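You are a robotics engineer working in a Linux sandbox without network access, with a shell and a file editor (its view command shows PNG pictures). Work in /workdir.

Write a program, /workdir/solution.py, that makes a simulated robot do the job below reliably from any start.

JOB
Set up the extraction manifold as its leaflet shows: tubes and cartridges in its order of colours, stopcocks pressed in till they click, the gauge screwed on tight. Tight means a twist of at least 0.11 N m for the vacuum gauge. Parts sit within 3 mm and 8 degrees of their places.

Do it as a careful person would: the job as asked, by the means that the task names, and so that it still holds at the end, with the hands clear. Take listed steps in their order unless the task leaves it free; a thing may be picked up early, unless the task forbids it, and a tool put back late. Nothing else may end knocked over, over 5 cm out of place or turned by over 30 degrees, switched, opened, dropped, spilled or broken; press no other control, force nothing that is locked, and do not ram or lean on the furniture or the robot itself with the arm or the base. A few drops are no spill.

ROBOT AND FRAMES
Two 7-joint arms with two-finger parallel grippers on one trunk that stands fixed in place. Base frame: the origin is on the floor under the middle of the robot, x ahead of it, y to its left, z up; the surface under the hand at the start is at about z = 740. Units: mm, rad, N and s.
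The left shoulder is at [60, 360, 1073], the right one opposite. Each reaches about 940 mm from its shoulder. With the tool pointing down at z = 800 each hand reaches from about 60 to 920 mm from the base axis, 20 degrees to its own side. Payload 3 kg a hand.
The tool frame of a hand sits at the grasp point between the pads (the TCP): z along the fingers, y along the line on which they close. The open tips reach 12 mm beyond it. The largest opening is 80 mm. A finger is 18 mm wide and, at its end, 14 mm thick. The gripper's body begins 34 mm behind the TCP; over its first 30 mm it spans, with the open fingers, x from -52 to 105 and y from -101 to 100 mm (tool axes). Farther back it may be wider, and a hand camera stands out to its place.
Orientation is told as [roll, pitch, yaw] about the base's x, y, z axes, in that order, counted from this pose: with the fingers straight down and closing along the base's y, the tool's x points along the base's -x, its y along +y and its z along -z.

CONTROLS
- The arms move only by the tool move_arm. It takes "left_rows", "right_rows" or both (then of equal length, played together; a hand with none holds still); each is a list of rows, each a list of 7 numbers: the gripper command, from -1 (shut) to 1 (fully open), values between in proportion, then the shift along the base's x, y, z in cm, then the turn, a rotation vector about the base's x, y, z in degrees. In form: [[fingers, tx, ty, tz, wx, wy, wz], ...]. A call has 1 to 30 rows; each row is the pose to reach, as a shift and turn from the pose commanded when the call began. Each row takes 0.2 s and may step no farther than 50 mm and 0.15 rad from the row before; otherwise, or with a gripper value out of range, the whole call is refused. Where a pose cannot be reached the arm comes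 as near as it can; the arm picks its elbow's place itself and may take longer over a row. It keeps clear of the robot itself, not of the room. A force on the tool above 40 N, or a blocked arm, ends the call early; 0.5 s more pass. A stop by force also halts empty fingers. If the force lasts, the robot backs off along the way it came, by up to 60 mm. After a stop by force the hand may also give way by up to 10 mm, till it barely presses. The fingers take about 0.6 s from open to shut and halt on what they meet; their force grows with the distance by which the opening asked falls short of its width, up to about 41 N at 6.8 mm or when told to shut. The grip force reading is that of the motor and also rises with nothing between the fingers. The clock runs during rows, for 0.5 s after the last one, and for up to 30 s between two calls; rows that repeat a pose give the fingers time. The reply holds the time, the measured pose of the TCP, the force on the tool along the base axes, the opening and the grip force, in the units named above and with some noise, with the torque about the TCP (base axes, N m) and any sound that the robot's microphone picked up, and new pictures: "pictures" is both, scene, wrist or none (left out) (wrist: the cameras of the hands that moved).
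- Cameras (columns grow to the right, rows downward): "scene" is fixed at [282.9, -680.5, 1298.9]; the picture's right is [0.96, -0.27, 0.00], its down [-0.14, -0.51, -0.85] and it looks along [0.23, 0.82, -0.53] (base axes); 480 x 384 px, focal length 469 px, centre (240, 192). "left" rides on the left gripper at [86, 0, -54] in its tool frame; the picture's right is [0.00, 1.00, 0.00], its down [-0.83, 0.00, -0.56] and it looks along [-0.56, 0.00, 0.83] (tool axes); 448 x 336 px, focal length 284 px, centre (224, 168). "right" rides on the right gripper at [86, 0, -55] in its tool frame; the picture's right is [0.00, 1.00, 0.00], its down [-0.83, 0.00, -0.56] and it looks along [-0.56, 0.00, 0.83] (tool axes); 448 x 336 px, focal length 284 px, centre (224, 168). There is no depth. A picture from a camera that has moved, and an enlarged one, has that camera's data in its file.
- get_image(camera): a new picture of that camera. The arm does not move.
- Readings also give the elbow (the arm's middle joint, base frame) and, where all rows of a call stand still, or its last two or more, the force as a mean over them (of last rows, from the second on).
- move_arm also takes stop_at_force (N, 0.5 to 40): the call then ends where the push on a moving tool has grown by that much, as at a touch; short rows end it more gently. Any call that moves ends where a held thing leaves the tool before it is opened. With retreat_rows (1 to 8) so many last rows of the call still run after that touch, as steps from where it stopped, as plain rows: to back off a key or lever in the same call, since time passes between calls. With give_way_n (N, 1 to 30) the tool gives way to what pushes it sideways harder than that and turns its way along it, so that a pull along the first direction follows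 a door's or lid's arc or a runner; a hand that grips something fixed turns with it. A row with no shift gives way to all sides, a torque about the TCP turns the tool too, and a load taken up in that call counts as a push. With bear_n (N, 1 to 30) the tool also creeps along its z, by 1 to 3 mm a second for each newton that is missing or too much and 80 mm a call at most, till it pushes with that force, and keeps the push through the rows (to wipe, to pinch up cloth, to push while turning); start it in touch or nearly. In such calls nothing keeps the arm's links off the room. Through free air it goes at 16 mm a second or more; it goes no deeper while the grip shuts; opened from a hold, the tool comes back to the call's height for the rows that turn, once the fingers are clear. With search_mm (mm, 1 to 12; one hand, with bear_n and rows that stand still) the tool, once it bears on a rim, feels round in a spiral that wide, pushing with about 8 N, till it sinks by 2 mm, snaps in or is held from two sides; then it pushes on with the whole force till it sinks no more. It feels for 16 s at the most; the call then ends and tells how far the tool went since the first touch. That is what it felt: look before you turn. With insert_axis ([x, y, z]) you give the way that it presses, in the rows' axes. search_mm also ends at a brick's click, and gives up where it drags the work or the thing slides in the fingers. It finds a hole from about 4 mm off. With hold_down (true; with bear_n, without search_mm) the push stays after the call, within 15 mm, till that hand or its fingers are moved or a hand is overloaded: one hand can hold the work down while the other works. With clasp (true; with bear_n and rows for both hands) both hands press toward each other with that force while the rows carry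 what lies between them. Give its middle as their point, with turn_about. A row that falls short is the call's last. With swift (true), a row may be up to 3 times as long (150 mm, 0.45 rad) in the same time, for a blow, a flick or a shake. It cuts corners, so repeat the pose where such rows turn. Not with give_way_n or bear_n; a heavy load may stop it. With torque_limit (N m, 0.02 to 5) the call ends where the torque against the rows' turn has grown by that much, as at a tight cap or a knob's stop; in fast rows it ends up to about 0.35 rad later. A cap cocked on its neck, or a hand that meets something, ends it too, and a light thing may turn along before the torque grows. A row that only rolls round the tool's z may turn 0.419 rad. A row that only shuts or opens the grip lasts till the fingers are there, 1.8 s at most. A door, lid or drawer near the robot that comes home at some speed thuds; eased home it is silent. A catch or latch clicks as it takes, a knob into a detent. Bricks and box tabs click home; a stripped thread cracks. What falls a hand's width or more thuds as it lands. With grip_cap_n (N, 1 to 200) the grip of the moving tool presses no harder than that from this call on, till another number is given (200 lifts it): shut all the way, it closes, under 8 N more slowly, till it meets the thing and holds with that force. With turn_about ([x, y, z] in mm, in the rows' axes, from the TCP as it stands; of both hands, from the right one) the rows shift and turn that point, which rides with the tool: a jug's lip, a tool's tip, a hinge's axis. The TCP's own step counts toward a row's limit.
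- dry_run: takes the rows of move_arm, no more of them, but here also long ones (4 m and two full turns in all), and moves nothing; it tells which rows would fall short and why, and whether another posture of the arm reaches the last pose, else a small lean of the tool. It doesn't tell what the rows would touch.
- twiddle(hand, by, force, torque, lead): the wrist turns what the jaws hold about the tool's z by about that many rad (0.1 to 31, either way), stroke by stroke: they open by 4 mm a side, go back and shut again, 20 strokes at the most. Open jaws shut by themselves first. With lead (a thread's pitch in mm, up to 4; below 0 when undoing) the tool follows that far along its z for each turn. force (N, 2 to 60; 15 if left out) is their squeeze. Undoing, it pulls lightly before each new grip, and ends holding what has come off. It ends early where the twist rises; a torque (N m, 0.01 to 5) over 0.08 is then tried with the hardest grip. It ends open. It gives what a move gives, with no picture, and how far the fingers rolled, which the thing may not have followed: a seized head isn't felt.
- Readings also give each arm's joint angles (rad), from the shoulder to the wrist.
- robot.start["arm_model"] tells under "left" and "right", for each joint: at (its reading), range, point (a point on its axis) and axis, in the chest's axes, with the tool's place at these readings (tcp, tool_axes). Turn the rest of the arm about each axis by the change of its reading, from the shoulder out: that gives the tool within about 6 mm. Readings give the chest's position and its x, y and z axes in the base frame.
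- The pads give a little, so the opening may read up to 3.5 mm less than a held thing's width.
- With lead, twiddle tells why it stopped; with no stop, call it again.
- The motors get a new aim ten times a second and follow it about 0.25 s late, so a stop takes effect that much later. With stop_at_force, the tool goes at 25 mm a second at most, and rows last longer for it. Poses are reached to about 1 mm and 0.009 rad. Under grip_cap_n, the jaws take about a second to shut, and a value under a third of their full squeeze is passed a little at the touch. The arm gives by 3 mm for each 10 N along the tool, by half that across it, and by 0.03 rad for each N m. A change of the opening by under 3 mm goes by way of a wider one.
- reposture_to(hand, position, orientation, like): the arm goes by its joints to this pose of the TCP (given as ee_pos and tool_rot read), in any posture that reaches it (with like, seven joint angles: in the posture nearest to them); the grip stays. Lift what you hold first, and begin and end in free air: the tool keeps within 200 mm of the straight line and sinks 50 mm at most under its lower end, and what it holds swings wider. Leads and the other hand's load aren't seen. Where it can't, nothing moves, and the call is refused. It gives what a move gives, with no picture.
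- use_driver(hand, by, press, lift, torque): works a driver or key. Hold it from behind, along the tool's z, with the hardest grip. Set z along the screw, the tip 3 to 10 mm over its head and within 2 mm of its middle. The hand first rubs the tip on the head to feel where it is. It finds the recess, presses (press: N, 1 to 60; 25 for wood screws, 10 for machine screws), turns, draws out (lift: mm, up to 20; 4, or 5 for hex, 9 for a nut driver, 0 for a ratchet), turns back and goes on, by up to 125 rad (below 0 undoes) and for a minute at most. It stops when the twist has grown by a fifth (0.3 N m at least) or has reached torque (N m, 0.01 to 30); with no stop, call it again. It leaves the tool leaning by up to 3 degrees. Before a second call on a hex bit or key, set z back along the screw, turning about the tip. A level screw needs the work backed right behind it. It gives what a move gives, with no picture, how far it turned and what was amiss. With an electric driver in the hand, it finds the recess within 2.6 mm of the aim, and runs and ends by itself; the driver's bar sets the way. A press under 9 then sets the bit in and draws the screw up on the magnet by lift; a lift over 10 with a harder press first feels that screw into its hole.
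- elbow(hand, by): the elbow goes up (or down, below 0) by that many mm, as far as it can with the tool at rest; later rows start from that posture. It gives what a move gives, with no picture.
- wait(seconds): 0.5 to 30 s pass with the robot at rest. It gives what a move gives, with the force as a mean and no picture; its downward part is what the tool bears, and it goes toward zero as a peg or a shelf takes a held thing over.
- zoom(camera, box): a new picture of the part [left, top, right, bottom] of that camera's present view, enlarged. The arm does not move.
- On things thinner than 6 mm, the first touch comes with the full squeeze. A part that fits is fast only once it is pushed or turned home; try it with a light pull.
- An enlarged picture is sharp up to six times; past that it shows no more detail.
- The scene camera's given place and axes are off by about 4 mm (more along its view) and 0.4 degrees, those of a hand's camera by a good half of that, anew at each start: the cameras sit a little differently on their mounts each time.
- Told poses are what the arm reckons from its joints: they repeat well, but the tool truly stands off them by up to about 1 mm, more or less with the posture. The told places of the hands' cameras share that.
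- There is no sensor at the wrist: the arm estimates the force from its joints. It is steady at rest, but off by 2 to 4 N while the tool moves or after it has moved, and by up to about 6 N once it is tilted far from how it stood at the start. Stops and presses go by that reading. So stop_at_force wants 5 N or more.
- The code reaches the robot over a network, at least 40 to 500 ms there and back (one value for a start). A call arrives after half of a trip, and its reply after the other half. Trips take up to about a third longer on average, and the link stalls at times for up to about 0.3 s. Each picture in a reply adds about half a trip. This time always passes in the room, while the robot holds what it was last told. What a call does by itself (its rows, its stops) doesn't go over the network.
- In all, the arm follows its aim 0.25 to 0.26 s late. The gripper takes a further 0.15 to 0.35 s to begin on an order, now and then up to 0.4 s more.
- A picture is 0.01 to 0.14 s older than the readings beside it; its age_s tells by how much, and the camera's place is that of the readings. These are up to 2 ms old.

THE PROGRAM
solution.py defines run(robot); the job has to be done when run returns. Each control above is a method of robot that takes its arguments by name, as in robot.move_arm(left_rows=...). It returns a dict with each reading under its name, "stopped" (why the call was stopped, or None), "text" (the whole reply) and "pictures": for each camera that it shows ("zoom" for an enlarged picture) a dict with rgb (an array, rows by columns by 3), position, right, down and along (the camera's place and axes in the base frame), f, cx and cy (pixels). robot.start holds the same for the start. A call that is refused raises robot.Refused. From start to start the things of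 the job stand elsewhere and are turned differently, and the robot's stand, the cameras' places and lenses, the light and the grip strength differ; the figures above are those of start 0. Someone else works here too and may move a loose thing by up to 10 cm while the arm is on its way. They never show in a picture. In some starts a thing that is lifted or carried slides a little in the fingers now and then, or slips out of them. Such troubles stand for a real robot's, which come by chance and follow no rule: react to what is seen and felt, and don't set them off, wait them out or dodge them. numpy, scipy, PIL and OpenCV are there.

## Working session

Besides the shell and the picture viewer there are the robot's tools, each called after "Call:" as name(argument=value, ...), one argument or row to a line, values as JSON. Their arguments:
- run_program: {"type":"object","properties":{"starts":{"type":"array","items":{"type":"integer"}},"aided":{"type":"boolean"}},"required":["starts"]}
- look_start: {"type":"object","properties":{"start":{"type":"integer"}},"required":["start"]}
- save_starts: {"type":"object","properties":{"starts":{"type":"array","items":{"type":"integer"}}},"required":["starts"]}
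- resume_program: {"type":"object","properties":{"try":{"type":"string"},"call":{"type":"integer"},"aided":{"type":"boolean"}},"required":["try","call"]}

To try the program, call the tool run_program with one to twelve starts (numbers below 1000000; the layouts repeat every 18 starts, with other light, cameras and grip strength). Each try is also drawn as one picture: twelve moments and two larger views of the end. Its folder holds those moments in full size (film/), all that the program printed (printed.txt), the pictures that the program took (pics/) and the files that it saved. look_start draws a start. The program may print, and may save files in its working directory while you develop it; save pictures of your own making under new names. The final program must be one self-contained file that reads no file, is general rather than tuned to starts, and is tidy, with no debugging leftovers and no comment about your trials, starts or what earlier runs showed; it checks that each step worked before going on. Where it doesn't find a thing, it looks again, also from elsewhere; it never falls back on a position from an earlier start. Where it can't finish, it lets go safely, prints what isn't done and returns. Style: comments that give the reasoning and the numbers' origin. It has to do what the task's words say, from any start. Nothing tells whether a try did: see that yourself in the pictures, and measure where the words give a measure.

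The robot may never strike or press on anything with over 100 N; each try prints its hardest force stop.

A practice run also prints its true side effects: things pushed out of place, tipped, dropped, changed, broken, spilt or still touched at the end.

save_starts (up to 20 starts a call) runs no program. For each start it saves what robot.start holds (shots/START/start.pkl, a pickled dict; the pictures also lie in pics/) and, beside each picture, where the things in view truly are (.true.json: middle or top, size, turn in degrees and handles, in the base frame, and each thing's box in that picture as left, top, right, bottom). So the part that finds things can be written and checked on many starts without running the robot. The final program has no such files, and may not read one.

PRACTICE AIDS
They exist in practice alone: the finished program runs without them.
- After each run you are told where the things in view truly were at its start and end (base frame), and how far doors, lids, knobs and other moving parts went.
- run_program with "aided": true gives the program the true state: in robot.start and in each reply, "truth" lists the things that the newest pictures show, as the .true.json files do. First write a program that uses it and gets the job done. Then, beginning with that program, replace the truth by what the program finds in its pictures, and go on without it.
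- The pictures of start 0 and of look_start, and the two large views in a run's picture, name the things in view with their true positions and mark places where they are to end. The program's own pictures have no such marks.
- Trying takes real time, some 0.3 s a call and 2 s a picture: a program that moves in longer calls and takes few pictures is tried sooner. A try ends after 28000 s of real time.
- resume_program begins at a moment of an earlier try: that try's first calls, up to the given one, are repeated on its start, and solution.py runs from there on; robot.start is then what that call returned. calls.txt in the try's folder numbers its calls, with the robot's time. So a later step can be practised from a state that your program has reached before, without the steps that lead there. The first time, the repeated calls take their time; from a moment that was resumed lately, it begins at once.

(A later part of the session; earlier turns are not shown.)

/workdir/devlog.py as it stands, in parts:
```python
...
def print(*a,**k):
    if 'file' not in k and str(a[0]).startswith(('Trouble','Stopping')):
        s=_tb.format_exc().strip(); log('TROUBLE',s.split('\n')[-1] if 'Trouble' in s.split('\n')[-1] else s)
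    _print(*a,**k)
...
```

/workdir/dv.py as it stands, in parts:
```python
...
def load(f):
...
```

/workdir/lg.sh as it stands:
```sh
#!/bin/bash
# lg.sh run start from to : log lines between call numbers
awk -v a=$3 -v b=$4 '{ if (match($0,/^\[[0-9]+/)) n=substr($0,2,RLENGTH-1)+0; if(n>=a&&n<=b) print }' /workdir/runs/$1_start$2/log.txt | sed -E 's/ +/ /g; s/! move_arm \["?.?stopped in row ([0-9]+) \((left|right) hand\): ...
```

```bash
cd /workdir && ./lg.sh 023 23 186 300 200 | head -70
```

```text
[186 502s] STEP move_tank [500. 158. 746.] state186 cpu 154 pics 45
[186 502s] STEP drag None [500. 158. 746.] state186 cpu 154 pics 45
[186 502s] PICK tank
[189 514s] measure tank [0.33] moved [0.7 0.6 0.] [0. -0. -0.] at [564. 298. 811.] tilt 0 ERR [0. 0.3 -0.7] ttilt 0 dyaw 0.3
[189 514s] grasp tank left cost 3.4 toolz [0. 0. -1.] w 18 axis [0. 0. -1.] at [0. 40.5 118.]
[194 522s] holds left p[523.5 326.9 863.7] z[0. -0. -1.] F[2.5, -4.6, 3.3] gap 8.0 gf 38.6
[195 527s] dragged left p[459. 158.4 865.] z[0.01 -0. -1.] F[-0.6, -1.1, -13.1] gap 8.2 gf 37.6
[200 536s] measure tank [0.42] moved [-4. 0.1 -0.5] [-0. -0. 0.] at [496. 130. 812.] tilt 0 ERR [0.3 -0.3 -0.4] ttilt 0 dyaw 0.2
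[200 536s] STEP close_lid state199 cpu 156 pics 47
[200 536s] PICK lid
[203 545s] measure lid [0.81] moved [0.8 1.9 -0.7] [0. 0. -0.] at [581. 600. 763.] tilt 1 ERR [-0.7 0.4 1.6] ttilt 0 dyaw 0.3
[203 545s] grasp lid left cost 2.5 toolz [-0.07 -0.13 -0.99] w 24 axis [0.14 0. -0.99] at [-4.9 0. 35.2]
[208 554s] holds left p[581.4 600.5 821.5] z[-0.06 -0.13 -0.99] F[-0.3, 0.2, -2.5] gap 13.9 gf 37.7
[209 554s] grip lid [0.78, 0.78] slid [0.8 -0. 0.3] [0. 0. -0.] at [581. 600. 807.] tilt 1 ERR [0.1 -0.2 1.2] ttilt 0 dyaw 0.6 
[211 559s] grip lid [0.77, 0.77] slid [0.1 -0. 0.] [0. 0. -0.] at [496. 159. 912.] tilt 0 ERR [0.1 0. 0.3] ttilt 0 dyaw 0.5 
[213 564s] touch 9
[213 564s] lower lid off [0.3 -0.2 4.2] left p[497.5 158.6 908.5] z[-0.14 0. -0.99] F[-1.2, -2.1, -0.8] gap 13.9 gf 38.1
[218 571s] measure lid [0.89] moved [1.6 -0. 0.5] [0. -0. -0.] at [498. 159. 894.] tilt 0 ERR [0.8 0.8 0.6] ttilt 0 dyaw 0.0
[218 571s] STEP press_stopcock 29.0 state217 cpu 158 pics 51
[218 571s] PICK stopcock
[220 581s] locate stopcock [0.42, 0.21] True p [440. 678. 747.] at [445. 674. 745.] tilt 90 ERR [0.2 0.9 -0.6] ttilt 90
[220 581s] grasp stopcock left cost 2.0 toolz [0.13 -0.6 -0.79] w 24 axis [-0.78 0. -0.62] at [10.2 0. 20.4]
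[225 591s] holds left p[437.5 685.4 801.6] z[0.14 -0.6 -0.79] F[-0.4, -1.9, -1.2] gap 12.8 gf 38.2
[226 591s] grip stopcock [0.52, 0.54] slid [-0.1 -0.1 0.2] [1. 0. 1.] at [445. 674. 790.] tilt 90 ERR [0.1 0.6 -0.6] ttilt 90 
[229 602s] grip stopcock [0.34, 0.34] slid [-0. -0. 0.] [1. -0. 1.] at [493. 228. 920.] tilt 0 ERR [-0.4 0.1 -0.] ttilt 0 
[231 605s] lower stopcock off [-0.2 0.5 -0.6] left p[500.2 237.9 915.8] z[-0.19 -0.76 -0.62] F[-3.1, -1.7, -3.5] gap 12.8 gf 38.0
[234 610s] PICK stopcock
[236 615s] measure stopcock [0.55] moved [-0.6 0.8 -0.] [-0. -0. 0.] at [492. 229. 900.] tilt 0 ERR [0.2 -0.4 0.2] ttilt 0
[236 615s] grasp stopcock left cost 2.2 toolz [-0. -0. -1.] w 24 axis [-0. -0. -1.] at [-0. -0. 24.]
[240 623s] ! move_arm ['heard: snap']
[241 624s] holds left p[497.1 228.4 962.1] z[-0. -0. -1.] F[1.9, -0.5, -2.7] gap 13.3 gf 38.0
[242 624s] grip stopcock [0.47, 0.47] slid [0.8 -0. 0.7] [0. 0. 0.] at [492. 229. 946.] tilt 0 ERR [0. -0.5 0.5] ttilt 3 
[244 627s] grip stopcock [0.45, 0.45] slid [0.2 -0.1 -0.1] [0. 0. 0.] at [493. 188. 919.] tilt 0 ERR [0.2 -0.4 -0.5] ttilt 4 
[246 632s] touch 11
[246 632s] lower stopcock off [-0.7 0. 4.3] left p[497.2 186.6 917.1] z[0. -0.01 -1.] F[0.8, -1.1, 1.3] gap 13.3 gf 37.6
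[247 634s] lower stopcock off [0.5 0.1 6.] left p[497.7 186.7 917.1] z[-0. -0.01 -1.] F[-7.1, 0.9, 15.9] gap 13.3 gf 37.3
[248 637s] ! move_arm ['heard: pop']
[251 640s] measure stopcock [0.51] moved [-0.4 -1.6 0.1] [-0. 0. 3.] at [492. 186. 899.] tilt 0 ERR [0.4 -1. -2.6] ttilt 3
[251 640s] PRESS [497. 186. 916.]
[253 646s] ! move_arm ['heard: snap', "stopped in row 11 (left hand): the force on the tool changed by as much as was asked; the commanded pose now lies on the row's line, as far along as t"]
[254 647s] STEP press_stopcock -29.0 state254 cpu 167 pics 58
[254 647s] PICK stopcock
[257 659s] locate stopcock [0.45, 0.21] True p [398. 536. 748.] at [400. 530. 746.] tilt 90 ERR [-0. 0.3 -0.1] ttilt 90
[257 659s] grasp stopcock left cost 2.0 toolz [-0.27 -0.55 -0.79] w 24 axis [-0.78 -0. -0.62] at [10.2 -0. 20.4]
[262 669s] holds left p[400.9 542.9 801.6] z[-0.27 -0.55 -0.79] F[-0.7, -2.3, -1.6] gap 13.0 gf 38.2
[263 669s] grip stopcock [0.52, 0.53] slid [0.2 0. 0.4] [1. 1. 1.] at [400. 529. 791.] tilt 90 ERR [-0.4 0.3 -0.5] ttilt 90 
[266 680s] grip stopcock [0.3, 0.29] slid [-0.3 0.1 0.4] [-1. -0. -1.] at [493. 226. 920.] tilt 1 ERR [-0.2 -0.5 -0.3] ttilt 1 
[268 684s] lower stopcock off [0.1 0.4 0.5] left p[500.1 238.8 916.4] z[-0.17 -0.77 -0.61] F[-1.3, -1.7, -2.4] gap 12.6 gf 38.3
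[271 688s] PICK stopcock
[273 694s] measure stopcock [0.04] moved [0. 0. 0.] [0. 0. 0.] at [493. 228. 900.] tilt 0 ERR [-0.2 -0.2 31.2] ttilt 0
[276 701s] measure stopcock [0.07] moved [0. 0. 0.] [0. 0. 0.] at [493. 228. 900.] tilt 0 ERR [-0.2 -0.2 31.2] ttilt 0
[278 706s] measure stopcock [0.05] moved [0. 0. 0.] [0. 0. 0.] at [493. 228. 900.] tilt 0 ERR [-0.2 -0.2 31.2] ttilt 0
[278 706s] TROUBLE the stopcock is not where it should be
[282 713s] locate stopcock [0.15, 0.09, 0.06, 0.08, 0.06, 0.06] False p [497. 229. 899.] None
[291 742s] locate stopcock [0.08, 0.08] False p [492. 224. 899.] None
```

```bash
cd /workdir && grep -n "snap\|pop\|STEP press\|TROUBLE\|PRESS" runs/023_start26/log.txt | cut -c1-130 | head -50; ls runs | grep ^014; cat runs/014*/printed.txt | cut -c1-220 | head -40
```

```text
111:[222 640s] TROUBLE <run_path>.Trouble: the tank is not where it should be
120:[240 681s] TROUBLE <run_path>.Trouble: the tank is not where it should be
129:[258 721s] TROUBLE <run_path>.Trouble: the tank is not where it should be
162:[319 879s] STEP press_stopcock 29.0 state318 cpu 257 pics 70
176:[351 956s]      ! move_arm ['heard: snap']
179:[355 962s] STEP press_stopcock -29.0 state354 cpu 265 pics 77
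193:[385 1028s]      ! move_arm ['heard: snap']
196:[389 1032s] STEP press_stopcock 69.0 state388 cpu 271 pics 84
203:[399 1066s] TROUBLE <run_path>.Trouble: the fingers met something on their way down to the stopcock
224:[447 1188s]      ! move_arm ['heard: snap']
227:[451 1193s] STEP press_stopcock -69.0 state450 cpu 297 pics 95
255:[514 1374s]      ! move_arm ['heard: snap']
014_start2
[197.7] turn4 left p[538.9 187.1 911.6] z[ 0.15 -0.7  -0.7 ] F[-3.   1.8  2.9] gap 12.5 gf 31.0 M[-0.19, -0.06, 0.14] ['heard: pop']
   truth [('manifold ', [541.0, 107.0, 893.0], -90.0, 0), ('stopcock', [546.0, 175.0, 899.0], 88.0, 3), ('stopcock', [627.0, 73.0, 752.0], -125.0, 90), ('stopcock', [443.0, -293.0, 746.0], -169.0, 90), ('stopcock', [364.
[199.0] turn8 left p[539.9 187.9 911.8] z[ 0.1  -0.7  -0.71] F[-4.5  1.4  2.5] gap 12.5 gf 30.5 M[-0.26, 0.02, 0.02] ['heard: snap']
   truth [('manifold ', [541.0, 107.0, 893.0], -90.0, 0), ('stopcock', [546.0, 175.0, 899.0], 85.0, 2), ('stopcock', [627.0, 73.0, 752.0], -125.0, 90), ('stopcock', [443.0, -293.0, 746.0], -169.0, 90), ('stopcock', [364.
[200.2] turn14 left p[540.7 188.9 911.7] z[ 0.03 -0.71 -0.71] F[-4.4  2.5  2.1] gap 12.6 gf 30.8 M[-0.27, -0.01, 0.22] []
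   truth [('manifold ', [540.0, 107.0, 893.0], -91.0, 0), ('stopcock', [546.0, 176.0, 899.0], 84.0, 1), ('stopcock', [627.0, 73.0, 752.0], -125.0, 90), ('stopcock', [443.0, -293.0, 746.0], -169.0, 90), ('stopcock', [364.
[201.4] turn20 left p[542.  188.3 911.5] z[-0.05 -0.71 -0.7 ] F[-3.5  2.   3.3] gap 12.9 gf 31.4 M[-0.05, 0.22, 0.03] []
   truth [('manifold ', [540.0, 107.0, 893.0], -91.0, 0), ('stopcock', [546.0, 176.0, 899.0], 84.0, 1), ('stopcock', [627.0, 73.0, 752.0], -125.0, 90), ('stopcock', [443.0, -293.0, 746.0], -169.0, 90), ('stopcock', [364.
[202.9] turn30 left p[544.3 187.3 911.8] z[-0.17 -0.68 -0.71] F[-3.2  3.   0.1] gap 12.7 gf 30.5 M[-0.15, 0.06, 0.12] ['heard: pop']
   truth [('manifold ', [540.0, 107.0, 893.0], -91.0, 0), ('stopcock', [546.0, 174.0, 899.0], 76.0, 1), ('stopcock', [627.0, 73.0, 752.0], -125.0, 90), ('stopcock', [443.0, -293.0, 746.0], -169.0, 90), ('stopcock', [364.
[204.1] up1 left p[544.2 187.4 912.5] z[-0.17 -0.68 -0.71] F[-2.1  4.3 -0.2] gap 12.7 gf 30.8 M[-0.1, 0.23, -0.06] ['heard: snap']
   truth [('manifold ', [540.0, 107.0, 894.0], -91.0, 0), ('stopcock', [546.0, 175.0, 900.0], 76.0, 1), ('stopcock', [627.0, 73.0, 752.0], -125.0, 90), ('stopcock', [443.0, -293.0, 746.0], -169.0, 90), ('stopcock', [364.
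[205.4] up2 left p[544.2 187.5 913.4] z[-0.17 -0.68 -0.71] F[-3.3  3.5 -0.8] gap 12.7 gf 31.3 M[-0.07, 0.18, 0.08] []
   truth [('manifold ', [540.0, 107.0, 895.0], -91.0, 1), ('stopcock', [546.0, 175.0, 901.0], 76.0, 1), ('stopcock', [627.0, 73.0, 752.0], -125.0, 90), ('stopcock', [443.0, -293.0, 746.0], -169.0, 90), ('stopcock', [364.
[206.8] up3 left p[544.4 187.5 914.4] z[-0.17 -0.68 -0.71] F[-5.4  5.6 -2.9] gap 12.7 gf 31.1 M[-0.16, 0.08, 0.19] []
   truth [('manifold ', [540.0, 107.0, 895.0], -91.0, 1), ('stopcock', [546.0, 175.0, 902.0], 76.0, 1), ('stopcock', [627.0, 73.0, 752.0], -125.0, 90), ('stopcock', [443.0, -293.0, 746.0], -169.0, 90), ('stopcock', [364.
[208.0] up5 left p[544.2 186.7 917.1] z[-0.17 -0.68 -0.71] F[-2.8  3.3 -3.9] gap 12.9 gf 31.4 M[-0.12, 0.04, 0.18] []
   truth [('manifold ', [540.0, 107.0, 897.0], -91.0, 2), ('stopcock', [546.0, 174.0, 904.0], 76.0, 2), ('stopcock', [627.0, 73.0, 752.0], -125.0, 90), ('stopcock', [443.0, -293.0, 746.0], -169.0, 90), ('stopcock', [364.
[209.3] up8 left p[544.6 186.2 919.9] z[-0.17 -0.68 -0.71] F[-3.9  2.8 -4.1] gap 12.9 gf 31.2 M[-0.18, 0.03, 0.17] []
   truth [('manifold ', [540.0, 106.0, 898.0], -91.0, 3), ('stopcock', [546.0, 174.0, 907.0], 76.0, 3), ('stopcock', [627.0, 73.0, 752.0], -125.0, 90), ('stopcock', [443.0, -293.0, 746.0], -169.0, 90), ('stopcock', [364.
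[210.5] up12 left p[544.1 187.  923.6] z[-0.17 -0.68 -0.71] F[-1.6  0.1 -5.4] gap 12.9 gf 30.8 M[-0.18, 0.07, 0.12] []
   truth [('manifold ', [540.0, 107.0, 901.0], -91.0, 4), ('stopcock', [546.0, 175.0, 911.0], 76.0, 4), ('stopcock', [627.0, 73.0, 752.0], -125.0, 90), ('stopcock', [443.0, -293.0, 746.0], -169.0, 90), ('stopcock', [364.
```

```bash
cd /workdir && sed -n '236,243p' runs/023_start23/calls.txt | cut -c1-330; ls runs/023_start23 | grep -v pkl; for f in runs/02[0-3]*/log.txt; do n=$(grep -c "grasp stopcock.*at \[.*24\. *\]\|grasp stopcock.*23\.[0-9]\]" $f); s=$(grep -A1 "heard: snap" $f | grep -c "holds"); echo -n "$(basename $(dirname $f)):$n/$s "; done; echo; ./lg.sh 023 26 319 355 200
```

```text
236 615.2 s zoom
237 618.1 s move_arm
238 619.3 s move_arm
239 621.3 s move_arm
240 622.9 s move_arm
241 624.5 s move_arm
242 624.8 s zoom
243 627.3 s move_arm
calls.txt
film
film.png
log.txt
pics
printed.txt
solution.py
020_start0:3/0 020_start12:4/0 020_start15:5/0 020_start2:4/0 021_start13:0/0 021_start19:6/0 021_start21:4/0 021_start22:4/0 021_start24:4/0 021_start25:4/0 021_start34:4/0 021_start5:0/0 022_start5:0/0 023_start20:0/0 023_start23:1/1 023_start26:4/0 023_start31:0/0 023_start39:4/0 023_start40:0/0 023_start42:0/0 023_start52:4/0 
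[319 879s] measure lid [0.9] moved [0.2 0.3 0.4] [0. -0. 0.] at [661. 59. 894.] tilt 0 ERR [0.2 -0.2 0.8] ttilt 0 dyaw -0.2
[319 879s] STEP press_stopcock 29.0 state318 cpu 257 pics 70
[319 879s] PICK stopcock
[323 896s] locate stopcock [0.38, 0.18] True p [730. -442. 747.] at [725. -437. 745.] tilt 90 ERR [-0.8 0.4 -0.8] ttilt 90
[323 896s] grasp stopcock right cost 2.0 toolz [0.06 0.53 -0.85] w 24 axis [-0.84 -0. -0.54] at [11.7 0. 18.9]
[328 907s] holds right p[728.8 -448.5 800.9] z[0.05 0.53 -0.84] F[-1.9, -0.1, 0.8] gap 13.0 gf 25.2
[329 907s] grip stopcock [0.54, 0.54] slid [0.4 -0.2 0.4] [2. 0. 1.] at [725. -436. 790.] tilt 90 ERR [0. -0.8 -0.1] ttilt 89 
[332 915s] grip stopcock [0.47, 0.47] slid [-0.1 0.1 0.1] [-0. -0. -0.] at [667. -8. 921.] tilt 0 ERR [-0.4 0.6 0.7] ttilt 1 
[334 919s] lower stopcock off [-0.2 -0.1 -0.5] right p[662. -20.2 915.5] z[-0.01 0.84 -0.54] F[-2.8, 0.6, 0.4] gap 13.0 gf 24.3
[337 924s] PICK stopcock
[340 932s] measure stopcock [0.57] moved [-0.1 -0. -0.] [0. -0. -1.] at [667. -9. 901.] tilt 0 ERR [-0.1 0. 0.7] ttilt 0
[340 932s] grasp stopcock right cost 4.0 toolz [0. -0. -1.] w 24 axis [0. 0. -1.] at [0. 0. 24.]
[345 942s] holds right p[662.3 -10.7 962.4] z[0. -0.01 -1.] F[-1.0, 1.8, -0.8] gap 13.5 gf 24.8
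[346 942s] grip stopcock [0.55, 0.56] slid [-0.6 0.1 -0.] [-0. -2. -0.] at [667. -10. 946.] tilt 3 ERR [0.4 -0.2 1.1] ttilt 0 
[349 952s] grip stopcock [0.7, 0.71] slid [-0.5 0. 0.2] [0. 0. -1.] at [656. 89. 921.] tilt 0 ERR [0.3 -0.2 0.5] ttilt 3 
[351 956s] ! move_arm ['heard: snap']
[351 956s] lower stopcock off [0.4 0.2 2.8] right p[661.2 87.4 915.9] z[0. -0.03 -1.] F[-4.3, -1.1, 5.9] gap 13.5 gf 24.7
[355 962s] measure stopcock [0.62] moved [0.1 0.1 -0.1] [0. -0. -1.] at [656. 88. 899.] tilt 0 ERR [-0.1 -0.1 0.4] ttilt 0
[355 962s] STEP press_stopcock -29.0 state354 cpu 265 pics 77
[355 962s] PICK stopcock
```

```bash
cd /workdir && ./lg.sh 023 26 356 520 185 | grep -v "PICK\|holds"
```

```text
[359 978s] locate stopcock [0.39, 0.22] True p [533. 10. 753.] at [533. 17. 752.] tilt 91 ERR [-0.4 0.5 0.4] ttilt 90
[359 978s] grasp stopcock left cost 2.5 toolz [0.34 0.39 -0.86] w 24 axis [-0.86 0. -0.5] at [12.6 -0. 18.5]
[365 989s] grip stopcock [0.47, 0.47] slid [0.5 0. 0.2] [2. 1. 1.] at [533. 17. 797.] tilt 92 ERR [0.7 0.5 0.4] ttilt 90 
[368 996s] grip stopcock [0.32, 0.3] slid [-0.8 -0.1 0.7] [1. -1. 0.] at [654. 127. 920.] tilt 1 ERR [-0.6 -0.4 -0.2] ttilt 2 
[370 1001s] lower stopcock off [0.8 0. -0.6] left p[663.2 138.7 914.9] z[-0.17 -0.85 -0.49] F[-2.1, -0.3, 1.7] gap 13.0 gf 25.0
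[375 1010s] measure stopcock [0.53] moved [0.5 0.7 -0.1] [-0. 0. 1.] at [656. 128. 900.] tilt 0 ERR [-0.3 0.4 0.4] ttilt 0
[375 1010s] grasp stopcock left cost 1.6 toolz [0. -0. -1.] w 24 axis [-0. -0. -1.] at [-0. -0. 24.]
[381 1020s] grip stopcock [0.48, 0.47] slid [-0.5 0. -0.5] [-0. -1. 0.] at [656. 127. 946.] tilt 1 ERR [-0.1 -0.7 0.2] ttilt 0 
[383 1023s] grip stopcock [0.57, 0.57] slid [-0.2 -0. -0.] [-0. -1. 1.] at [657. 31. 920.] tilt 1 ERR [-0.3 -0.5 0.3] ttilt 1 
[385 1028s] ! move_arm ['heard: snap']
[385 1028s] lower stopcock off [0.3 0.2 2.2] left p[661.9 30.3 914.5] z[-0. 0.03 -1.] F[-2.3, 1.1, 6.3] gap 13.4 gf 24.6
[389 1032s] measure stopcock [0.56] moved [0.4 1.4 -0.1] [-0. -0. 1.] at [657. 31. 900.] tilt 0 ERR [0. 1. 0.5] ttilt 0
[389 1032s] STEP press_stopcock 69.0 state388 cpu 271 pics 84
[389 1032s] SHIFT stopcock
[392 1048s] locate stopcock [0.53, 0.54, 0.53, 0.53, 0.5, 0.54] True p [741. -213. 754.] at [734. -212. 752.] tilt 90 ERR [-8.7 -3.6 -0.2] ttilt 90
[392 1048s] grasp stopcock right cost 3.9 toolz [-0. -0. -1.] w 27 axis [-1. 0. -0.] at [15.6 0. 6.7]
[395 1058s] touch 7
[399 1066s] locate stopcock [0.48, 0.49, 0.52, 0.48, 0.52, 0.25] True p [740. -214. 754.] at [743. -208. 754.] tilt 98 ERR [0.2 0.3 2.] ttilt 90
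[399 1066s] TROUBLE the fingers met something on their way down to the stopcock
[400 1069s] SHIFT stopcock
[404 1088s] locate stopcock [0.44, 0.44, 0.44, 0.44, 0.44, 0.25] True p [741. -214. 754.] at [745. -209. 754.] tilt 93 ERR [1.5 -0.5 1.6] ttilt 90
[404 1088s] grasp stopcock right cost 4.6 toolz [-0.06 -0.03 -1.] w 36 axis [-0.99 0. 0.11] at [13.9 0. 6.1]
[411 1110s] lower stopcock off [-0.3 0.4 0.8] right p[489.7 139.6 769.1] z[-0.05 -0.06 -1.] F[-2.3, -0.2, 2.0] gap 13.1 gf 26.1
[416 1120s] locate stopcock [0.46, 0.23] True p [489. 139. 755.] at [490. 141. 753.] tilt 91 ERR [1.3 -0.9 0.5] ttilt 90
[421 1139s] locate stopcock [0.42, 0.23] True p [489. 135. 753.] at [490. 142. 753.] tilt 92 ERR [0.8 -0.1 0.7] ttilt 90
[421 1139s] grasp stopcock left cost 2.6 toolz [0.55 0.31 -0.78] w 24 axis [-0.8 0. -0.6] at [10.7 0. 20.2]
[427 1150s] grip stopcock [0.58, 0.58] slid [-0.2 0. 0.5] [1. -0. 1.] at [490. 142. 797.] tilt 91 ERR [0.6 0.2 0.1] ttilt 90 
[430 1158s] grip stopcock [0.28, 0.3] slid [-1. -0.1 0.7] [1. -2. 0.] at [655. 127. 920.] tilt 2 ERR [-0.3 -1.1 0.5] ttilt 1 
[432 1162s] lower stopcock off [0.5 -0.1 0.7] left p[663.6 138.7 917.5] z[-0.18 -0.75 -0.64] F[0.2, 1.3, 2.1] gap 12.7 gf 25.7
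[437 1170s] measure stopcock [0.54] moved [0.7 1. -0.] [-0. 0. 3.] at [656. 129. 900.] tilt 0 ERR [-0.1 0.5 0.4] ttilt 0
[437 1170s] grasp stopcock left cost 1.7 toolz [0. -0. -1.] w 24 axis [-0. -0. -1.] at [-0. -0. 24.]
[443 1180s] grip stopcock [0.4, 0.39] slid [-0.3 -0.2 0.3] [0. -1. -1.] at [656. 128. 945.] tilt 1 ERR [-0. 0.1 -0.9] ttilt 1 
[445 1183s] grip stopcock [0.45, 0.4] slid [-0.4 -0. 0.1] [0. -1. 2.] at [655. 127. 920.] tilt 1 ERR [0.1 0.2 0.1] ttilt 1 
[447 1188s] ! move_arm ['heard: snap']
[447 1188s] lower stopcock off [0.2 0. 2.4] left p[660.5 128.4 915.4] z[0.01 0.03 -1.] F[-1.7, 1.5, 7.3] gap 13.5 gf 24.8
[451 1193s] measure stopcock [0.56] moved [1.4 2. -0.1] [-0. -0. 1.] at [657. 130. 899.] tilt 0 ERR [1.6 1.6 0.3] ttilt 0
[451 1193s] STEP press_stopcock -69.0 state450 cpu 297 pics 95
[451 1193s] SHIFT blue cartridge
[454 1216s] locate blue cartridge [0.62, 0.73, 0.71, 0.67, 0.55, 0.3] True p [792. -191. 754.] at [783. -182. 756.] tilt 99 ERR [-0.8 0.4 1.4] ttilt 97
[454 1216s] grasp blue cartridge right cost 3.4 toolz [0.02 -0.04 -1.] w 28 axis [-0.98 0. 0.19] at [12.6 0. 5.9]
[461 1239s] lower blue cartridge off [-0.2 -0.6 0.4] right p[730.6 -416.6 768.6] z[-0.03 -0.04 -1.] F[-3.3, 1.7, 1.1] gap 14.7 gf 24.7
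[466 1247s] locate blue cartridge [0.75, 0.36] True p [729. -442. 756.] at [727. -436. 749.] tilt 88 ERR [-0.2 -0.1 -0.3] ttilt 88
[466 1247s] SHIFT stopcock
[470 1266s] locate stopcock [0.45, 0.45, 0.45, 0.45, 0.45, 0.27, 0.26, 0.27, 0.25, 0.25] True p [779. -220. 747.] at [784. -224. 746.] tilt 90 ERR [0.8 -0.5 0.1] ttilt 90
[470 1266s] grasp stopcock right cost 4.4 toolz [0. -0. -1.] w 45 axis [-1. -0. -0.] at [13.6 -0. 6.7]
[479 1296s] lower stopcock off [-0.9 0. 1.] right p[650.1 -438.8 756.3] z[0.01 0. -1.] F[-2.2, 1.6, 0.2] gap 33.5 gf 24.9
[484 1303s] locate stopcock [0.42, 0.19] True p [648. -441. 749.] at [644. -436. 746.] tilt 91 ERR [-0.7 -0.6 -0.4] ttilt 90
[486 1308s] locate stopcock [0.44, 0.21] True p [648. -441. 747.] at [645. -436. 745.] tilt 89 ERR [-0.5 -0.6 -0.7] ttilt 90
[486 1308s] grasp stopcock right cost 2.1 toolz [0.16 0.57 -0.81] w 24 axis [-0.8 -0. -0.6] at [10.7 0. 20.2]
[492 1320s] grip stopcock [0.52, 0.53] slid [-0.5 -0.2 0.1] [2. 0. 1.] at [644. -436. 790.] tilt 90 ERR [-0.6 0.1 -0.2] ttilt 90 
[495 1331s] grip stopcock [0.43, 0.44] slid [-0.3 0.2 0.5] [-2. 0. -2.] at [667. -8. 920.] tilt 1 ERR [0.2 0.9 0.2] ttilt 1 
[497 1335s] lower stopcock off [0.2 0.2 -0.1] right p[661.9 -20.9 915.6] z[0.04 0.8 -0.59] F[-1.7, -0.6, 0.7] gap 12.8 gf 25.1
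[503 1350s] measure stopcock [0.58] moved [0.2 0.1 -0.] [-0. -0. 0.] at [667. -9. 901.] tilt 0 ERR [0.2 0.3 0.7] ttilt 0
[503 1350s] grasp stopcock right cost 2.5 toolz [-0.04 0.13 -0.99] w 24 axis [0.14 -0. -0.99] at [-3.3 0. 23.8]
[509 1360s] grip stopcock [0.44, 0.46] slid [0.2 -0. -0.3] [-0. -1. 1.] at [668. -10. 945.] tilt 1 ERR [-0.4 0.2 0.4] ttilt 0 
[512 1369s] grip stopcock [0.38, 0.44] slid [-0.9 0.1 -0.2] [1. -2. -9.] at [658. -10. 920.] tilt 2 ERR [-0.5 0.3 1.2] ttilt 1 
[514 1374s] ! move_arm ['heard: snap']
[514 1374s] lower stopcock off [0.2 0.3 2.9] right p[662.4 -10.4 915.1] z[-0.02 -0.19 -0.98] F[-3.4, -0.9, 7.5] gap 12.8 gf 24.9
[518 1380s] measure stopcock [0.66] moved [0.2 0.1 -0.] [-0. 0. 16.] at [658. -11. 900.] tilt 0 ERR [-0.4 -0.5 0.7] ttilt 0
[518 1380s] STEP plug_cartridge yellow 29.0 state517 cpu 334 pics 106
```

```bash
cd /workdir && grep -n "STEP\|TROUBLE\|SHIFT" runs/023_start39/log.txt | cut -d: -f2- | sed 's/<run_path>.Trouble: //' | cut -c1-120 | head -60; echo; grep -n "STEP\|TROUBLE\|SHIFT" runs/023_start40/log.txt | cut -d: -f2- | sed 's/<run_path>.Trouble: //' | cut -c1-120 | head -60
```

```text
[23 61s] STEP sink_carrier state22 cpu 33 pics 15
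[43 104s] STEP stand_tube red 69.0 state42 cpu 36 pics 20
[61 139s] STEP stand_tube yellow 29.0 state60 cpu 38 pics 24
[78 168s] STEP stand_tube green -29.0 state77 cpu 40 pics 28
[95 198s] STEP stand_tube blue -69.0 state94 cpu 41 pics 32
[112 225s] STEP close_lid state111 cpu 50 pics 36
[134 283s] STEP press_stopcock 29.0 state133 cpu 53 pics 40
[170 368s] STEP press_stopcock -29.0 state169 cpu 63 pics 47
[170 368s] SHIFT yellow cartridge
[186 422s] SHIFT stopcock
[237 536s] STEP press_stopcock 69.0 state236 cpu 103 pics 58
[237 536s] SHIFT stopcock
[247 574s] TROUBLE the stopcock did not come up
[257 599s] TROUBLE the left hand has no room to take the stopcock
[258 602s] SHIFT stopcock
[310 722s] STEP press_stopcock -69.0 state309 cpu 135 pics 69
[310 722s] SHIFT blue cartridge
[325 785s] SHIFT stopcock
[374 891s] STEP plug_cartridge yellow 29.0 state373 cpu 187 pics 80
[392 939s] STEP plug_cartridge green -29.0 state391 cpu 199 pics 84
[392 939s] SHIFT green cartridge
[426 1042s] STEP plug_cartridge red 69.0 state425 cpu 235 pics 90
[429 1058s] TROUBLE the left hand has no room to take the red cartridge
[430 1060s] SHIFT red cartridge
[430 1060s] TROUBLE no hand has room to take the red cartridge
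[433 1076s] TROUBLE the left hand has no room to take the red cartridge
[434 1079s] SHIFT red cartridge
[434 1079s] TROUBLE no hand has room to take the red cartridge
[435 1088s] SHIFT red cartridge
[435 1088s] TROUBLE no hand has room to take the red cartridge
[435 1088s] TROUBLE it went wrong 5 times over

[24 55s] STEP sink_carrier state23 cpu 33 pics 16
[44 96s] STEP stand_tube red 69.0 state43 cpu 35 pics 21
[61 127s] STEP stand_tube yellow 29.0 state60 cpu 37 pics 25
[78 156s] STEP stand_tube green -29.0 state77 cpu 39 pics 29
[96 191s] STEP stand_tube blue -69.0 state95 cpu 41 pics 33
[113 220s] STEP free None state112 cpu 57 pics 37
[113 220s] SHIFT stopcock
[123 265s] TROUBLE the stopcock slipped out of the fingers
[129 276s] SHIFT stopcock
[129 276s] TROUBLE no hand has room to take the stopcock
[130 290s] SHIFT stopcock
[130 290s] TROUBLE no hand has room to take the stopcock
[131 301s] SHIFT stopcock
[131 301s] TROUBLE no hand has room to take the stopcock
[132 314s] SHIFT stopcock
[132 314s] TROUBLE no hand has room to take the stopcock
[132 314s] TROUBLE it went wrong 5 times over
```

```bash
cd /workdir && ./lg.sh 023 39 237 258 200; echo; ./lg.sh 023 39 426 435 200 | grep -v "^ *File\|^ *\^" | head -20; echo; ./lg.sh 023 40 113 130 200; cat sim.py | head -90
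```

```text
[237 536s] measure stopcock [0.61] moved [0.1 1.1 -0.] [0. 0. 2.] at [494. 31. 899.] tilt 0 ERR [-0.1 0.9 -0.2] ttilt 0
[237 536s] STEP press_stopcock 69.0 state236 cpu 103 pics 58
[237 536s] SHIFT stopcock
[237 536s] PICK stopcock
[242 561s] locate stopcock [0.41, 0.4, 0.41, 0.4, 0.41, 0.17, 0.17, 0.17, 0.17, 0.17] True p [278. -22. 746.] at [280. -30. 745.] tilt 88 ERR [-1.1 -0.6 -1.2] ttilt 90
[242 561s] grasp stopcock right cost 8.3 toolz [-0.31 -0.04 -0.95] w 42 axis [0.95 -0. -0.32] at [-9.1 0. 14.5]
[247 574s] ! move_arm ['stops so far: 1, the hardest at 40 N', 'stopped in row 3 (right hand): the force on the tool passed its limit at 40 N (the readings are from after the stop); the commanded pose
[247 574s] TROUBLE the stopcock did not come up
[248 575s] ! move_arm ['stops so far: 1, the hardest at 40 N']
[249 578s] ! move_arm ['stops so far: 1, the hardest at 40 N']
[250 580s] ! move_arm ['stops so far: 1, the hardest at 40 N', "stopped in row 5 (right hand): the force on the tool changed by as much as was asked; the commanded pose now lies on the row's line, as 
[250 580s] lower stopcock off [-2.2 -0.4 7.2] right p[267.9 -25.5 764.4] z[-0.32 -0.06 -0.95] F[-3.6, -0.2, 1.3] gap 12.7 gf 42.4
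[251 582s] ! move_arm ['stops so far: 1, the hardest at 40 N']
[252 583s] ! move_arm ['stops so far: 1, the hardest at 40 N']
[253 584s] ! move_arm ['stops so far: 1, the hardest at 40 N']
[253 584s] PICK stopcock
[254 592s] ! move_arm ['stops so far: 1, the hardest at 40 N']
[255 594s] ! move_arm ['stops so far: 1, the hardest at 40 N']
[256 599s] ! move_arm ['stops so far: 1, the hardest at 40 N']
[257 599s] locate stopcock [0.42, 0.41, 0.41, 0.42, 0.41, 0.26, 0.26, 0.21, 0.26, 0.23] True p [272. -25. 754.] at [280. -29. 747.] tilt 91 ERR [0.1 0.4 0.7] ttilt 90
[257 599s] TROUBLE the left hand has no room to take the stopcock
[258 602s] ! move_arm ['stops so far: 1, the hardest at 40 N']
[258 602s] SHIFT stopcock
[258 602s] PICK stopcock

[426 1042s] measure green cartridge [0.61] moved [0.3 -1.1 -0.3] [-1. -1. -0.] at [499. 30. 943.] tilt 1 ERR [-0.1 0.2 -0.5] ttilt 0
[426 1042s] STEP plug_cartridge red 69.0 state425 cpu 235 pics 90
[426 1042s] PICK red cartridge
[427 1052s] ! move_arm ['stops so far: 1, the hardest at 40 N']
[428 1058s] ! move_arm ['stops so far: 1, the hardest at 40 N']
[429 1058s] locate red cartridge [0.8, 0.39] True p [512. -145. 756.] at [515. -134. 755.] tilt 90 ERR [-0.2 1. -0.1] ttilt 88
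[429 1058s] TROUBLE the left hand has no room to take the red cartridge
[430 1060s] ! move_arm ['stops so far: 1, the hardest at 40 N']
[430 1060s] SHIFT red cartridge
[430 1060s] PICK red cartridge
[430 1060s] TROUBLE no hand has room to take the red cartridge
[431 1069s] ! move_arm ['stops so far: 1, the hardest at 40 N']
[431 1069s] PICK red cartridge
[432 1076s] ! move_arm ['stops so far: 1, the hardest at 40 N']
[433 1076s] locate red cartridge [0.79, 0.42] True p [511. -144. 755.] at [515. -134. 755.] tilt 90 ERR [-0.4 0.7 -0.3] ttilt 88
[433 1076s] TROUBLE the left hand has no room to take the red cartridge
[434 1079s] ! move_arm ['stops so far: 1, the hardest at 40 N']
[434 1079s] SHIFT red cartridge
[434 1079s] PICK red cartridge
[434 1079s] TROUBLE no hand has room to take the red cartridge

[113 220s] measure blue tube [0.53] moved [0.7 0.1 -0.1] [0. 0. -0.] at [650. 89. 811.] tilt 0 ERR [-0.2 -0.5 -0.5] ttilt 0
[113 220s] STEP free None state112 cpu 57 pics 37
[113 220s] SHIFT stopcock
[113 220s] PICK stopcock
[117 250s] locate stopcock [0.53, 0.28] True p [554. 37. 754.] at [560. 35. 752.] tilt 90 ERR [-0.8 -0.2 0.4] ttilt 90
[117 250s] grasp stopcock left cost 6.6 toolz [0.15 0.34 -0.93] w 37 axis [0.93 -0. 0.37] at [-3.9 0. 8.3]
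[122 262s] holds left p[551.8 24.8 807.5] z[0.15 0.35 -0.93] F[0.0, -0.3, -2.0] gap 11.9 gf 0.2
[123 265s] ! move_arm ['stopped in row 1 (left hand): the held thing left the tool']
[123 265s] TROUBLE the stopcock slipped out of the fingers
[129 276s] locate stopcock [0.46, 0.11] True p [653. -215. 752.] at [656. -226. 746.] tilt 90 ERR [0.2 0.7 -0.4] ttilt 90
[129 276s] SHIFT stopcock
[129 276s] PICK stopcock
[129 276s] TROUBLE no hand has room to take the stopcock
[130 290s] SHIFT stopcock
[130 290s] PICK stopcock
[130 290s] TROUBLE no hand has room to take the stopcock
"""Kinematic dry run of the job's planning with perfect sight. usage: sim.py layouts... (>=100: random layout)"""
import sys; sys.path.insert(0,'/workdir')
from dev import *
import traceback
class Rob(FakeRobot):
    class Refused(Exception): pass
    def twiddle(s,**k): return None
S=type('S',(),{})
def move(self,*goals,step=45.,opening=None,hold=0,**o):
    if opening is not None: self.opening=min(opening,80); self.gap=self.opening if opening>0 else S.shut
    last=self.tool; room=S.b.room([self.load]) if 'stop_at_force' not in o else None
    for g in goals:
        S.t+=.2*(int(max(np.linalg.norm((g-last)[:3,3])/step,np.linalg.norm(rotvec(g[:3,:3]@last[:3,:3].T))/.135))+1); last=g
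        j,m=self.solve([g],self.joints)
        if m[0]<0: j,m=self.solve([g]); S.notes.append(f'IK!{sys._getframe(1).f_code.co_name}{g[:3,3].round()}{g[:3,2].round(1)}' if m[0]<0 else 'ik')
        self.joints=j[0]
    S.t+=.8+.2*hold; self.tool=goals[-1]
    if self.load: self.load.T=self.tool@self.grip
Arm.move=move
def swing(self,g,j): self.tool,self.joints=g,j; S.notes.append('swing'); S.t+=3
Arm.swing=swing
_glide=Mover.glide
def glide(s,a,g,o=None):
    T=a.tool; r=_glide(s,a,g,o)
    if not r: S.notes.append(f'noroute{a.name[0]}{T[:3,3].round()}{T[:3,2].round(1)}->{g[:3,3].round()}{g[:3,2].round(1)}')
    return r
Mover.glide=glide
pass; Arm.look=lambda s,p=None:None; Hands.lower=(lambda f:lambda s,a,p,force,step:None if force==20 else f(s,a,p,force,step))(Hands.lower)
_note=Arm.note
def note(s,r):
    if r is None: s.reply={'stopped':'rose to the torque'}
    else: _note(s,r)
Arm.note=note
Eyes.survey=lambda s:None; Eyes.measure=lambda s,t,v:True; Eyes.measure_grip=lambda s,a,b=None:True; Job.unclicked=lambda s:0
def locate(s,part,v,p):
    yaw=heading(part.T[:3,2]); c=list(s.bench.lying_poses(part,p))
    part.T=min(c,key=lambda T:np.linalg.norm(T[:3,:3]-part.T[:3,:3])); return True
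Eyes.locate=locate
_plan=Hands.plan
def plan(s,thing,grasps,seat=None,arm=None,room=None):
    p=_plan(s,thing,grasps,seat,arm,room)
    if arm and p.arm:
        S.shut=p.grasp.shut[0]; stand=thing.slender and not thing.upright and seat
        if thing.kind in('tank','gauge') or p.cost>3 or (thing.slender and not thing.upright): S.notes.append(f"{'~' if seat is None else ''}{thing.kind[0] if thing.slender else thing.kind[:4]}{arm.name[0].upper()}{p.cost:.0f}")
    return p
Hands.plan=plan
_drag=Hands.drag
def drag(s,t,p):
    S.notes.append(f'DRAG{(p-S.b.home)[:2,3].round()}'); _drag(s,t,p)
Hands.drag=drag
_print=print
def print(*a,**k):
    if str(a[0]).startswith('Trouble'):
        fr=traceback.extract_tb(sys.exc_info()[2]); S.notes.append('!!'+str(a[0])[9:]+'<'+'/'.join(f.name for f in fr[1:])+'>'+str([(p.name[:3],*map(int,(p.middle-S.b.tray.T[:3,3])[:2]),round(heading(p.T[:3,2]))) for p in S.b.scattered()]).replace(' ',''))
    else: _print(*a,**k)
def scatter(b,rnd):
    P=b.stopcocks+b.cartridges
    for p in P+[b.gauge]: p.T=None
    while True:
        q=carry(b.tray.T,(rnd.uniform(-225,-60),rnd.uniform(-350,200),0)); q[2]=b.ground(q); b.gauge.T=pose(q)
        if b.level(b.gauge.points()) and min(s.distance(b.gauge.points()).min() for s in b.room([b.gauge]).solids)>5: break
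    for p in P:
        while True:
            q=carry(b.tray.T,(rnd.uniform(-235,150),rnd.uniform(-470,110),0)); q[2]=b.ground(q)
            c=list(b.lying_poses(p,q)); p.T=c[rnd.integers(len(c))]
            if min(s.distance(p.points()).min() for s in b.room([p]).solids)>3: break
for i in map(int,sys.argv[1:]):
    b,A,s=fake(i%18); t0=time.time(); job=Job(Rob(s['start'])); S.notes=[]; S.t=0
    if i>=100: scatter(b,np.random.default_rng(i))
    for x in (job,job.mover,job.eyes,job.hands): x.bench=b
    S.b=b; b.order=list(COLOURS); b.home=b.berth=b.tank.T
    try: job.do(); job.withdraw(); r='ok'
    except Trouble as e: r='FAIL '+str(e)+' '+str([(p.name,(p.middle-b.tray.T[:3,3])[:2].round(),round(heading(p.T[:3,2]))) for p in b.scattered()])
    except Exception: r=traceback.format_exc()
    print(i,b.tray.T[:2,3].round(),r,f'cpu {time.time()-t0:.0f} t {S.t:.0f}',*S.notes,flush=True)
```

```bash
cd /workdir && ./lg.sh 023 40 0 24 160; ./lg.sh 023 40 123 129 200; python - <<'E'
import json,glob
for s in (4,3):
    for f in glob.glob(f'/workdir/shots/{s}/pics/*scene*.true.json'):
        d=json.load(open(f)); d=d if isinstance(d,list) else d.get('things',d)
        print(s,[(t['name'][:12],[round(x) for x in t['centre']]) for t in d])
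E
```

```text
[4 5s] measure lid [0.92] moved [2.3 -2.4 -0.1] [0. 0. -0.] at [688. 388. 767.] tilt 0 ERR [2.6 -0.2 0.1] ttilt 0 dyaw -0.3
[4 5s] measure carrier [0.85] moved [-1.7 -0.4 -0.] [0. -0. -1.] at [499. 355. 802.] tilt 0 ERR [1.6 -0.1 -0.] ttilt 0 dyaw 0.1
[4 5s] measure gauge [0.96] moved [1.7 -1.1 1.4] [0. 0. -0.] at [472. 54. 764.] tilt 0 ERR [1. 1.1 2.2] ttilt 0
[4 5s] measure tank [0.26] moved [0.7 -3.9 -0.3] [0. -0. 0.] at [651. 128. 812.] tilt 0 ERR [1.2 -1.4 0.1] ttilt 0 dyaw 0.4
[13 41s] locate red cartridge [0.63, 0.27] True p [676. -76. 752.] at [673. -100. 756.] tilt 88 ERR [-0.8 -0.4 0.6] ttilt 88
[14 41s] locate green cartridge [0.71, 0.66, 0.7, 0.66, 0.69, 0.22] True p [659. -150. 752.] at [658. -171. 757.] tilt 89 ERR [-0.7 0.5 -0.4] ttilt 91
[15 41s] locate stopcock [0.51, 0.51, 0.51, 0.5, 0.51, 0.22, 0.22, 0.22, 0.22, 0.21] True p [437. -184. 752.] at [430. -180. 745.] tilt 88 ERR [-0.3 -0.2 -0.7] 
[16 41s] locate stopcock [0.48, 0.22] True p [575. -114. 752.] at [581. -119. 753.] tilt 89 ERR [-1.2 0.2 0.9] ttilt 90
[17 41s] locate stopcock [0.48, 0.24] True p [654. -218. 752.] at [655. -227. 746.] tilt 90 ERR [-0.7 0.3 -0.3] ttilt 90
[18 41s] locate stopcock [0.52, 0.3] True p [566. 36. 752.] at [560. 35. 753.] tilt 91 ERR [-0.7 -0.4 0.8] ttilt 90
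[21 51s] locate yellow cartridge [0.63, 0.62, 0.59, 0.64, 0.62, 0.08, 0.17, 0.26, 0.23, 0.16] True p [759. 16. 752.] at [740. 20. 756.] tilt 83 ERR [-0.2 -0.2 -
[24 55s] locate blue cartridge [0.73, 0.36] True p [491. 202. 752.] at [500. 184. 755.] tilt 88 ERR [-0.4 2.5 -0.2] ttilt 88
[24 55s] STEP sink_carrier state23 cpu 33 pics 16
[123 265s] ! move_arm ['stopped in row 1 (left hand): the held thing left the tool']
[123 265s] TROUBLE the stopcock slipped out of the fingers
[129 276s] locate stopcock [0.46, 0.11] True p [653. -215. 752.] at [656. -226. 746.] tilt 90 ERR [0.2 0.7 -0.4] ttilt 90
[129 276s] SHIFT stopcock
[129 276s] PICK stopcock
[129 276s] TROUBLE no hand has room to take the stopcock
4 [('tube carrier', [497, 355, 802]), ('manifold lid', [685, 388, 767]), ('collection t', [710, -124, 796]), ('extraction c', [674, -100, 755]), ('collection t', [710, -40, 796]), ('extraction c', [740, 20, 756]), ('collection t', [710, -166, 796]), ('extraction c', [659, -172, 757]), ('collection t', [710, -82, 796]), ('extraction c', [500, 181, 755]), ('stopcock', [430, -180, 746]), ('stopcock', [656, -227, 746]), ('stopcock', [561, 35, 752]), ('stopcock', [582, -119, 752]), ('vacuum gauge', [471, 53, 762]), ('manifold tan', [650, 129, 812])]
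3 [('tube carrier', [345, 243, 802]), ('manifold lid', [510, 297, 767]), ('collection t', [560, -224, 796]), ('extraction c', [515, -135, 755]), ('collection t', [560, -140, 796]), ('extraction c', [353, -329, 749]), ('collection t', [560, -266, 796]), ('extraction c', [247, -316, 747]), ('collection t', [560, -182, 796]), ('extraction c', [624, -356, 749]), ('stopcock', [281, -29, 746]), ('stopcock', [628, -286, 746]), ('stopcock', [410, -322, 746]), ('stopcock', [407, -271, 752]), ('vacuum gauge', [356, 29, 762]), ('manifold tan', [500, 29, 812])]
```

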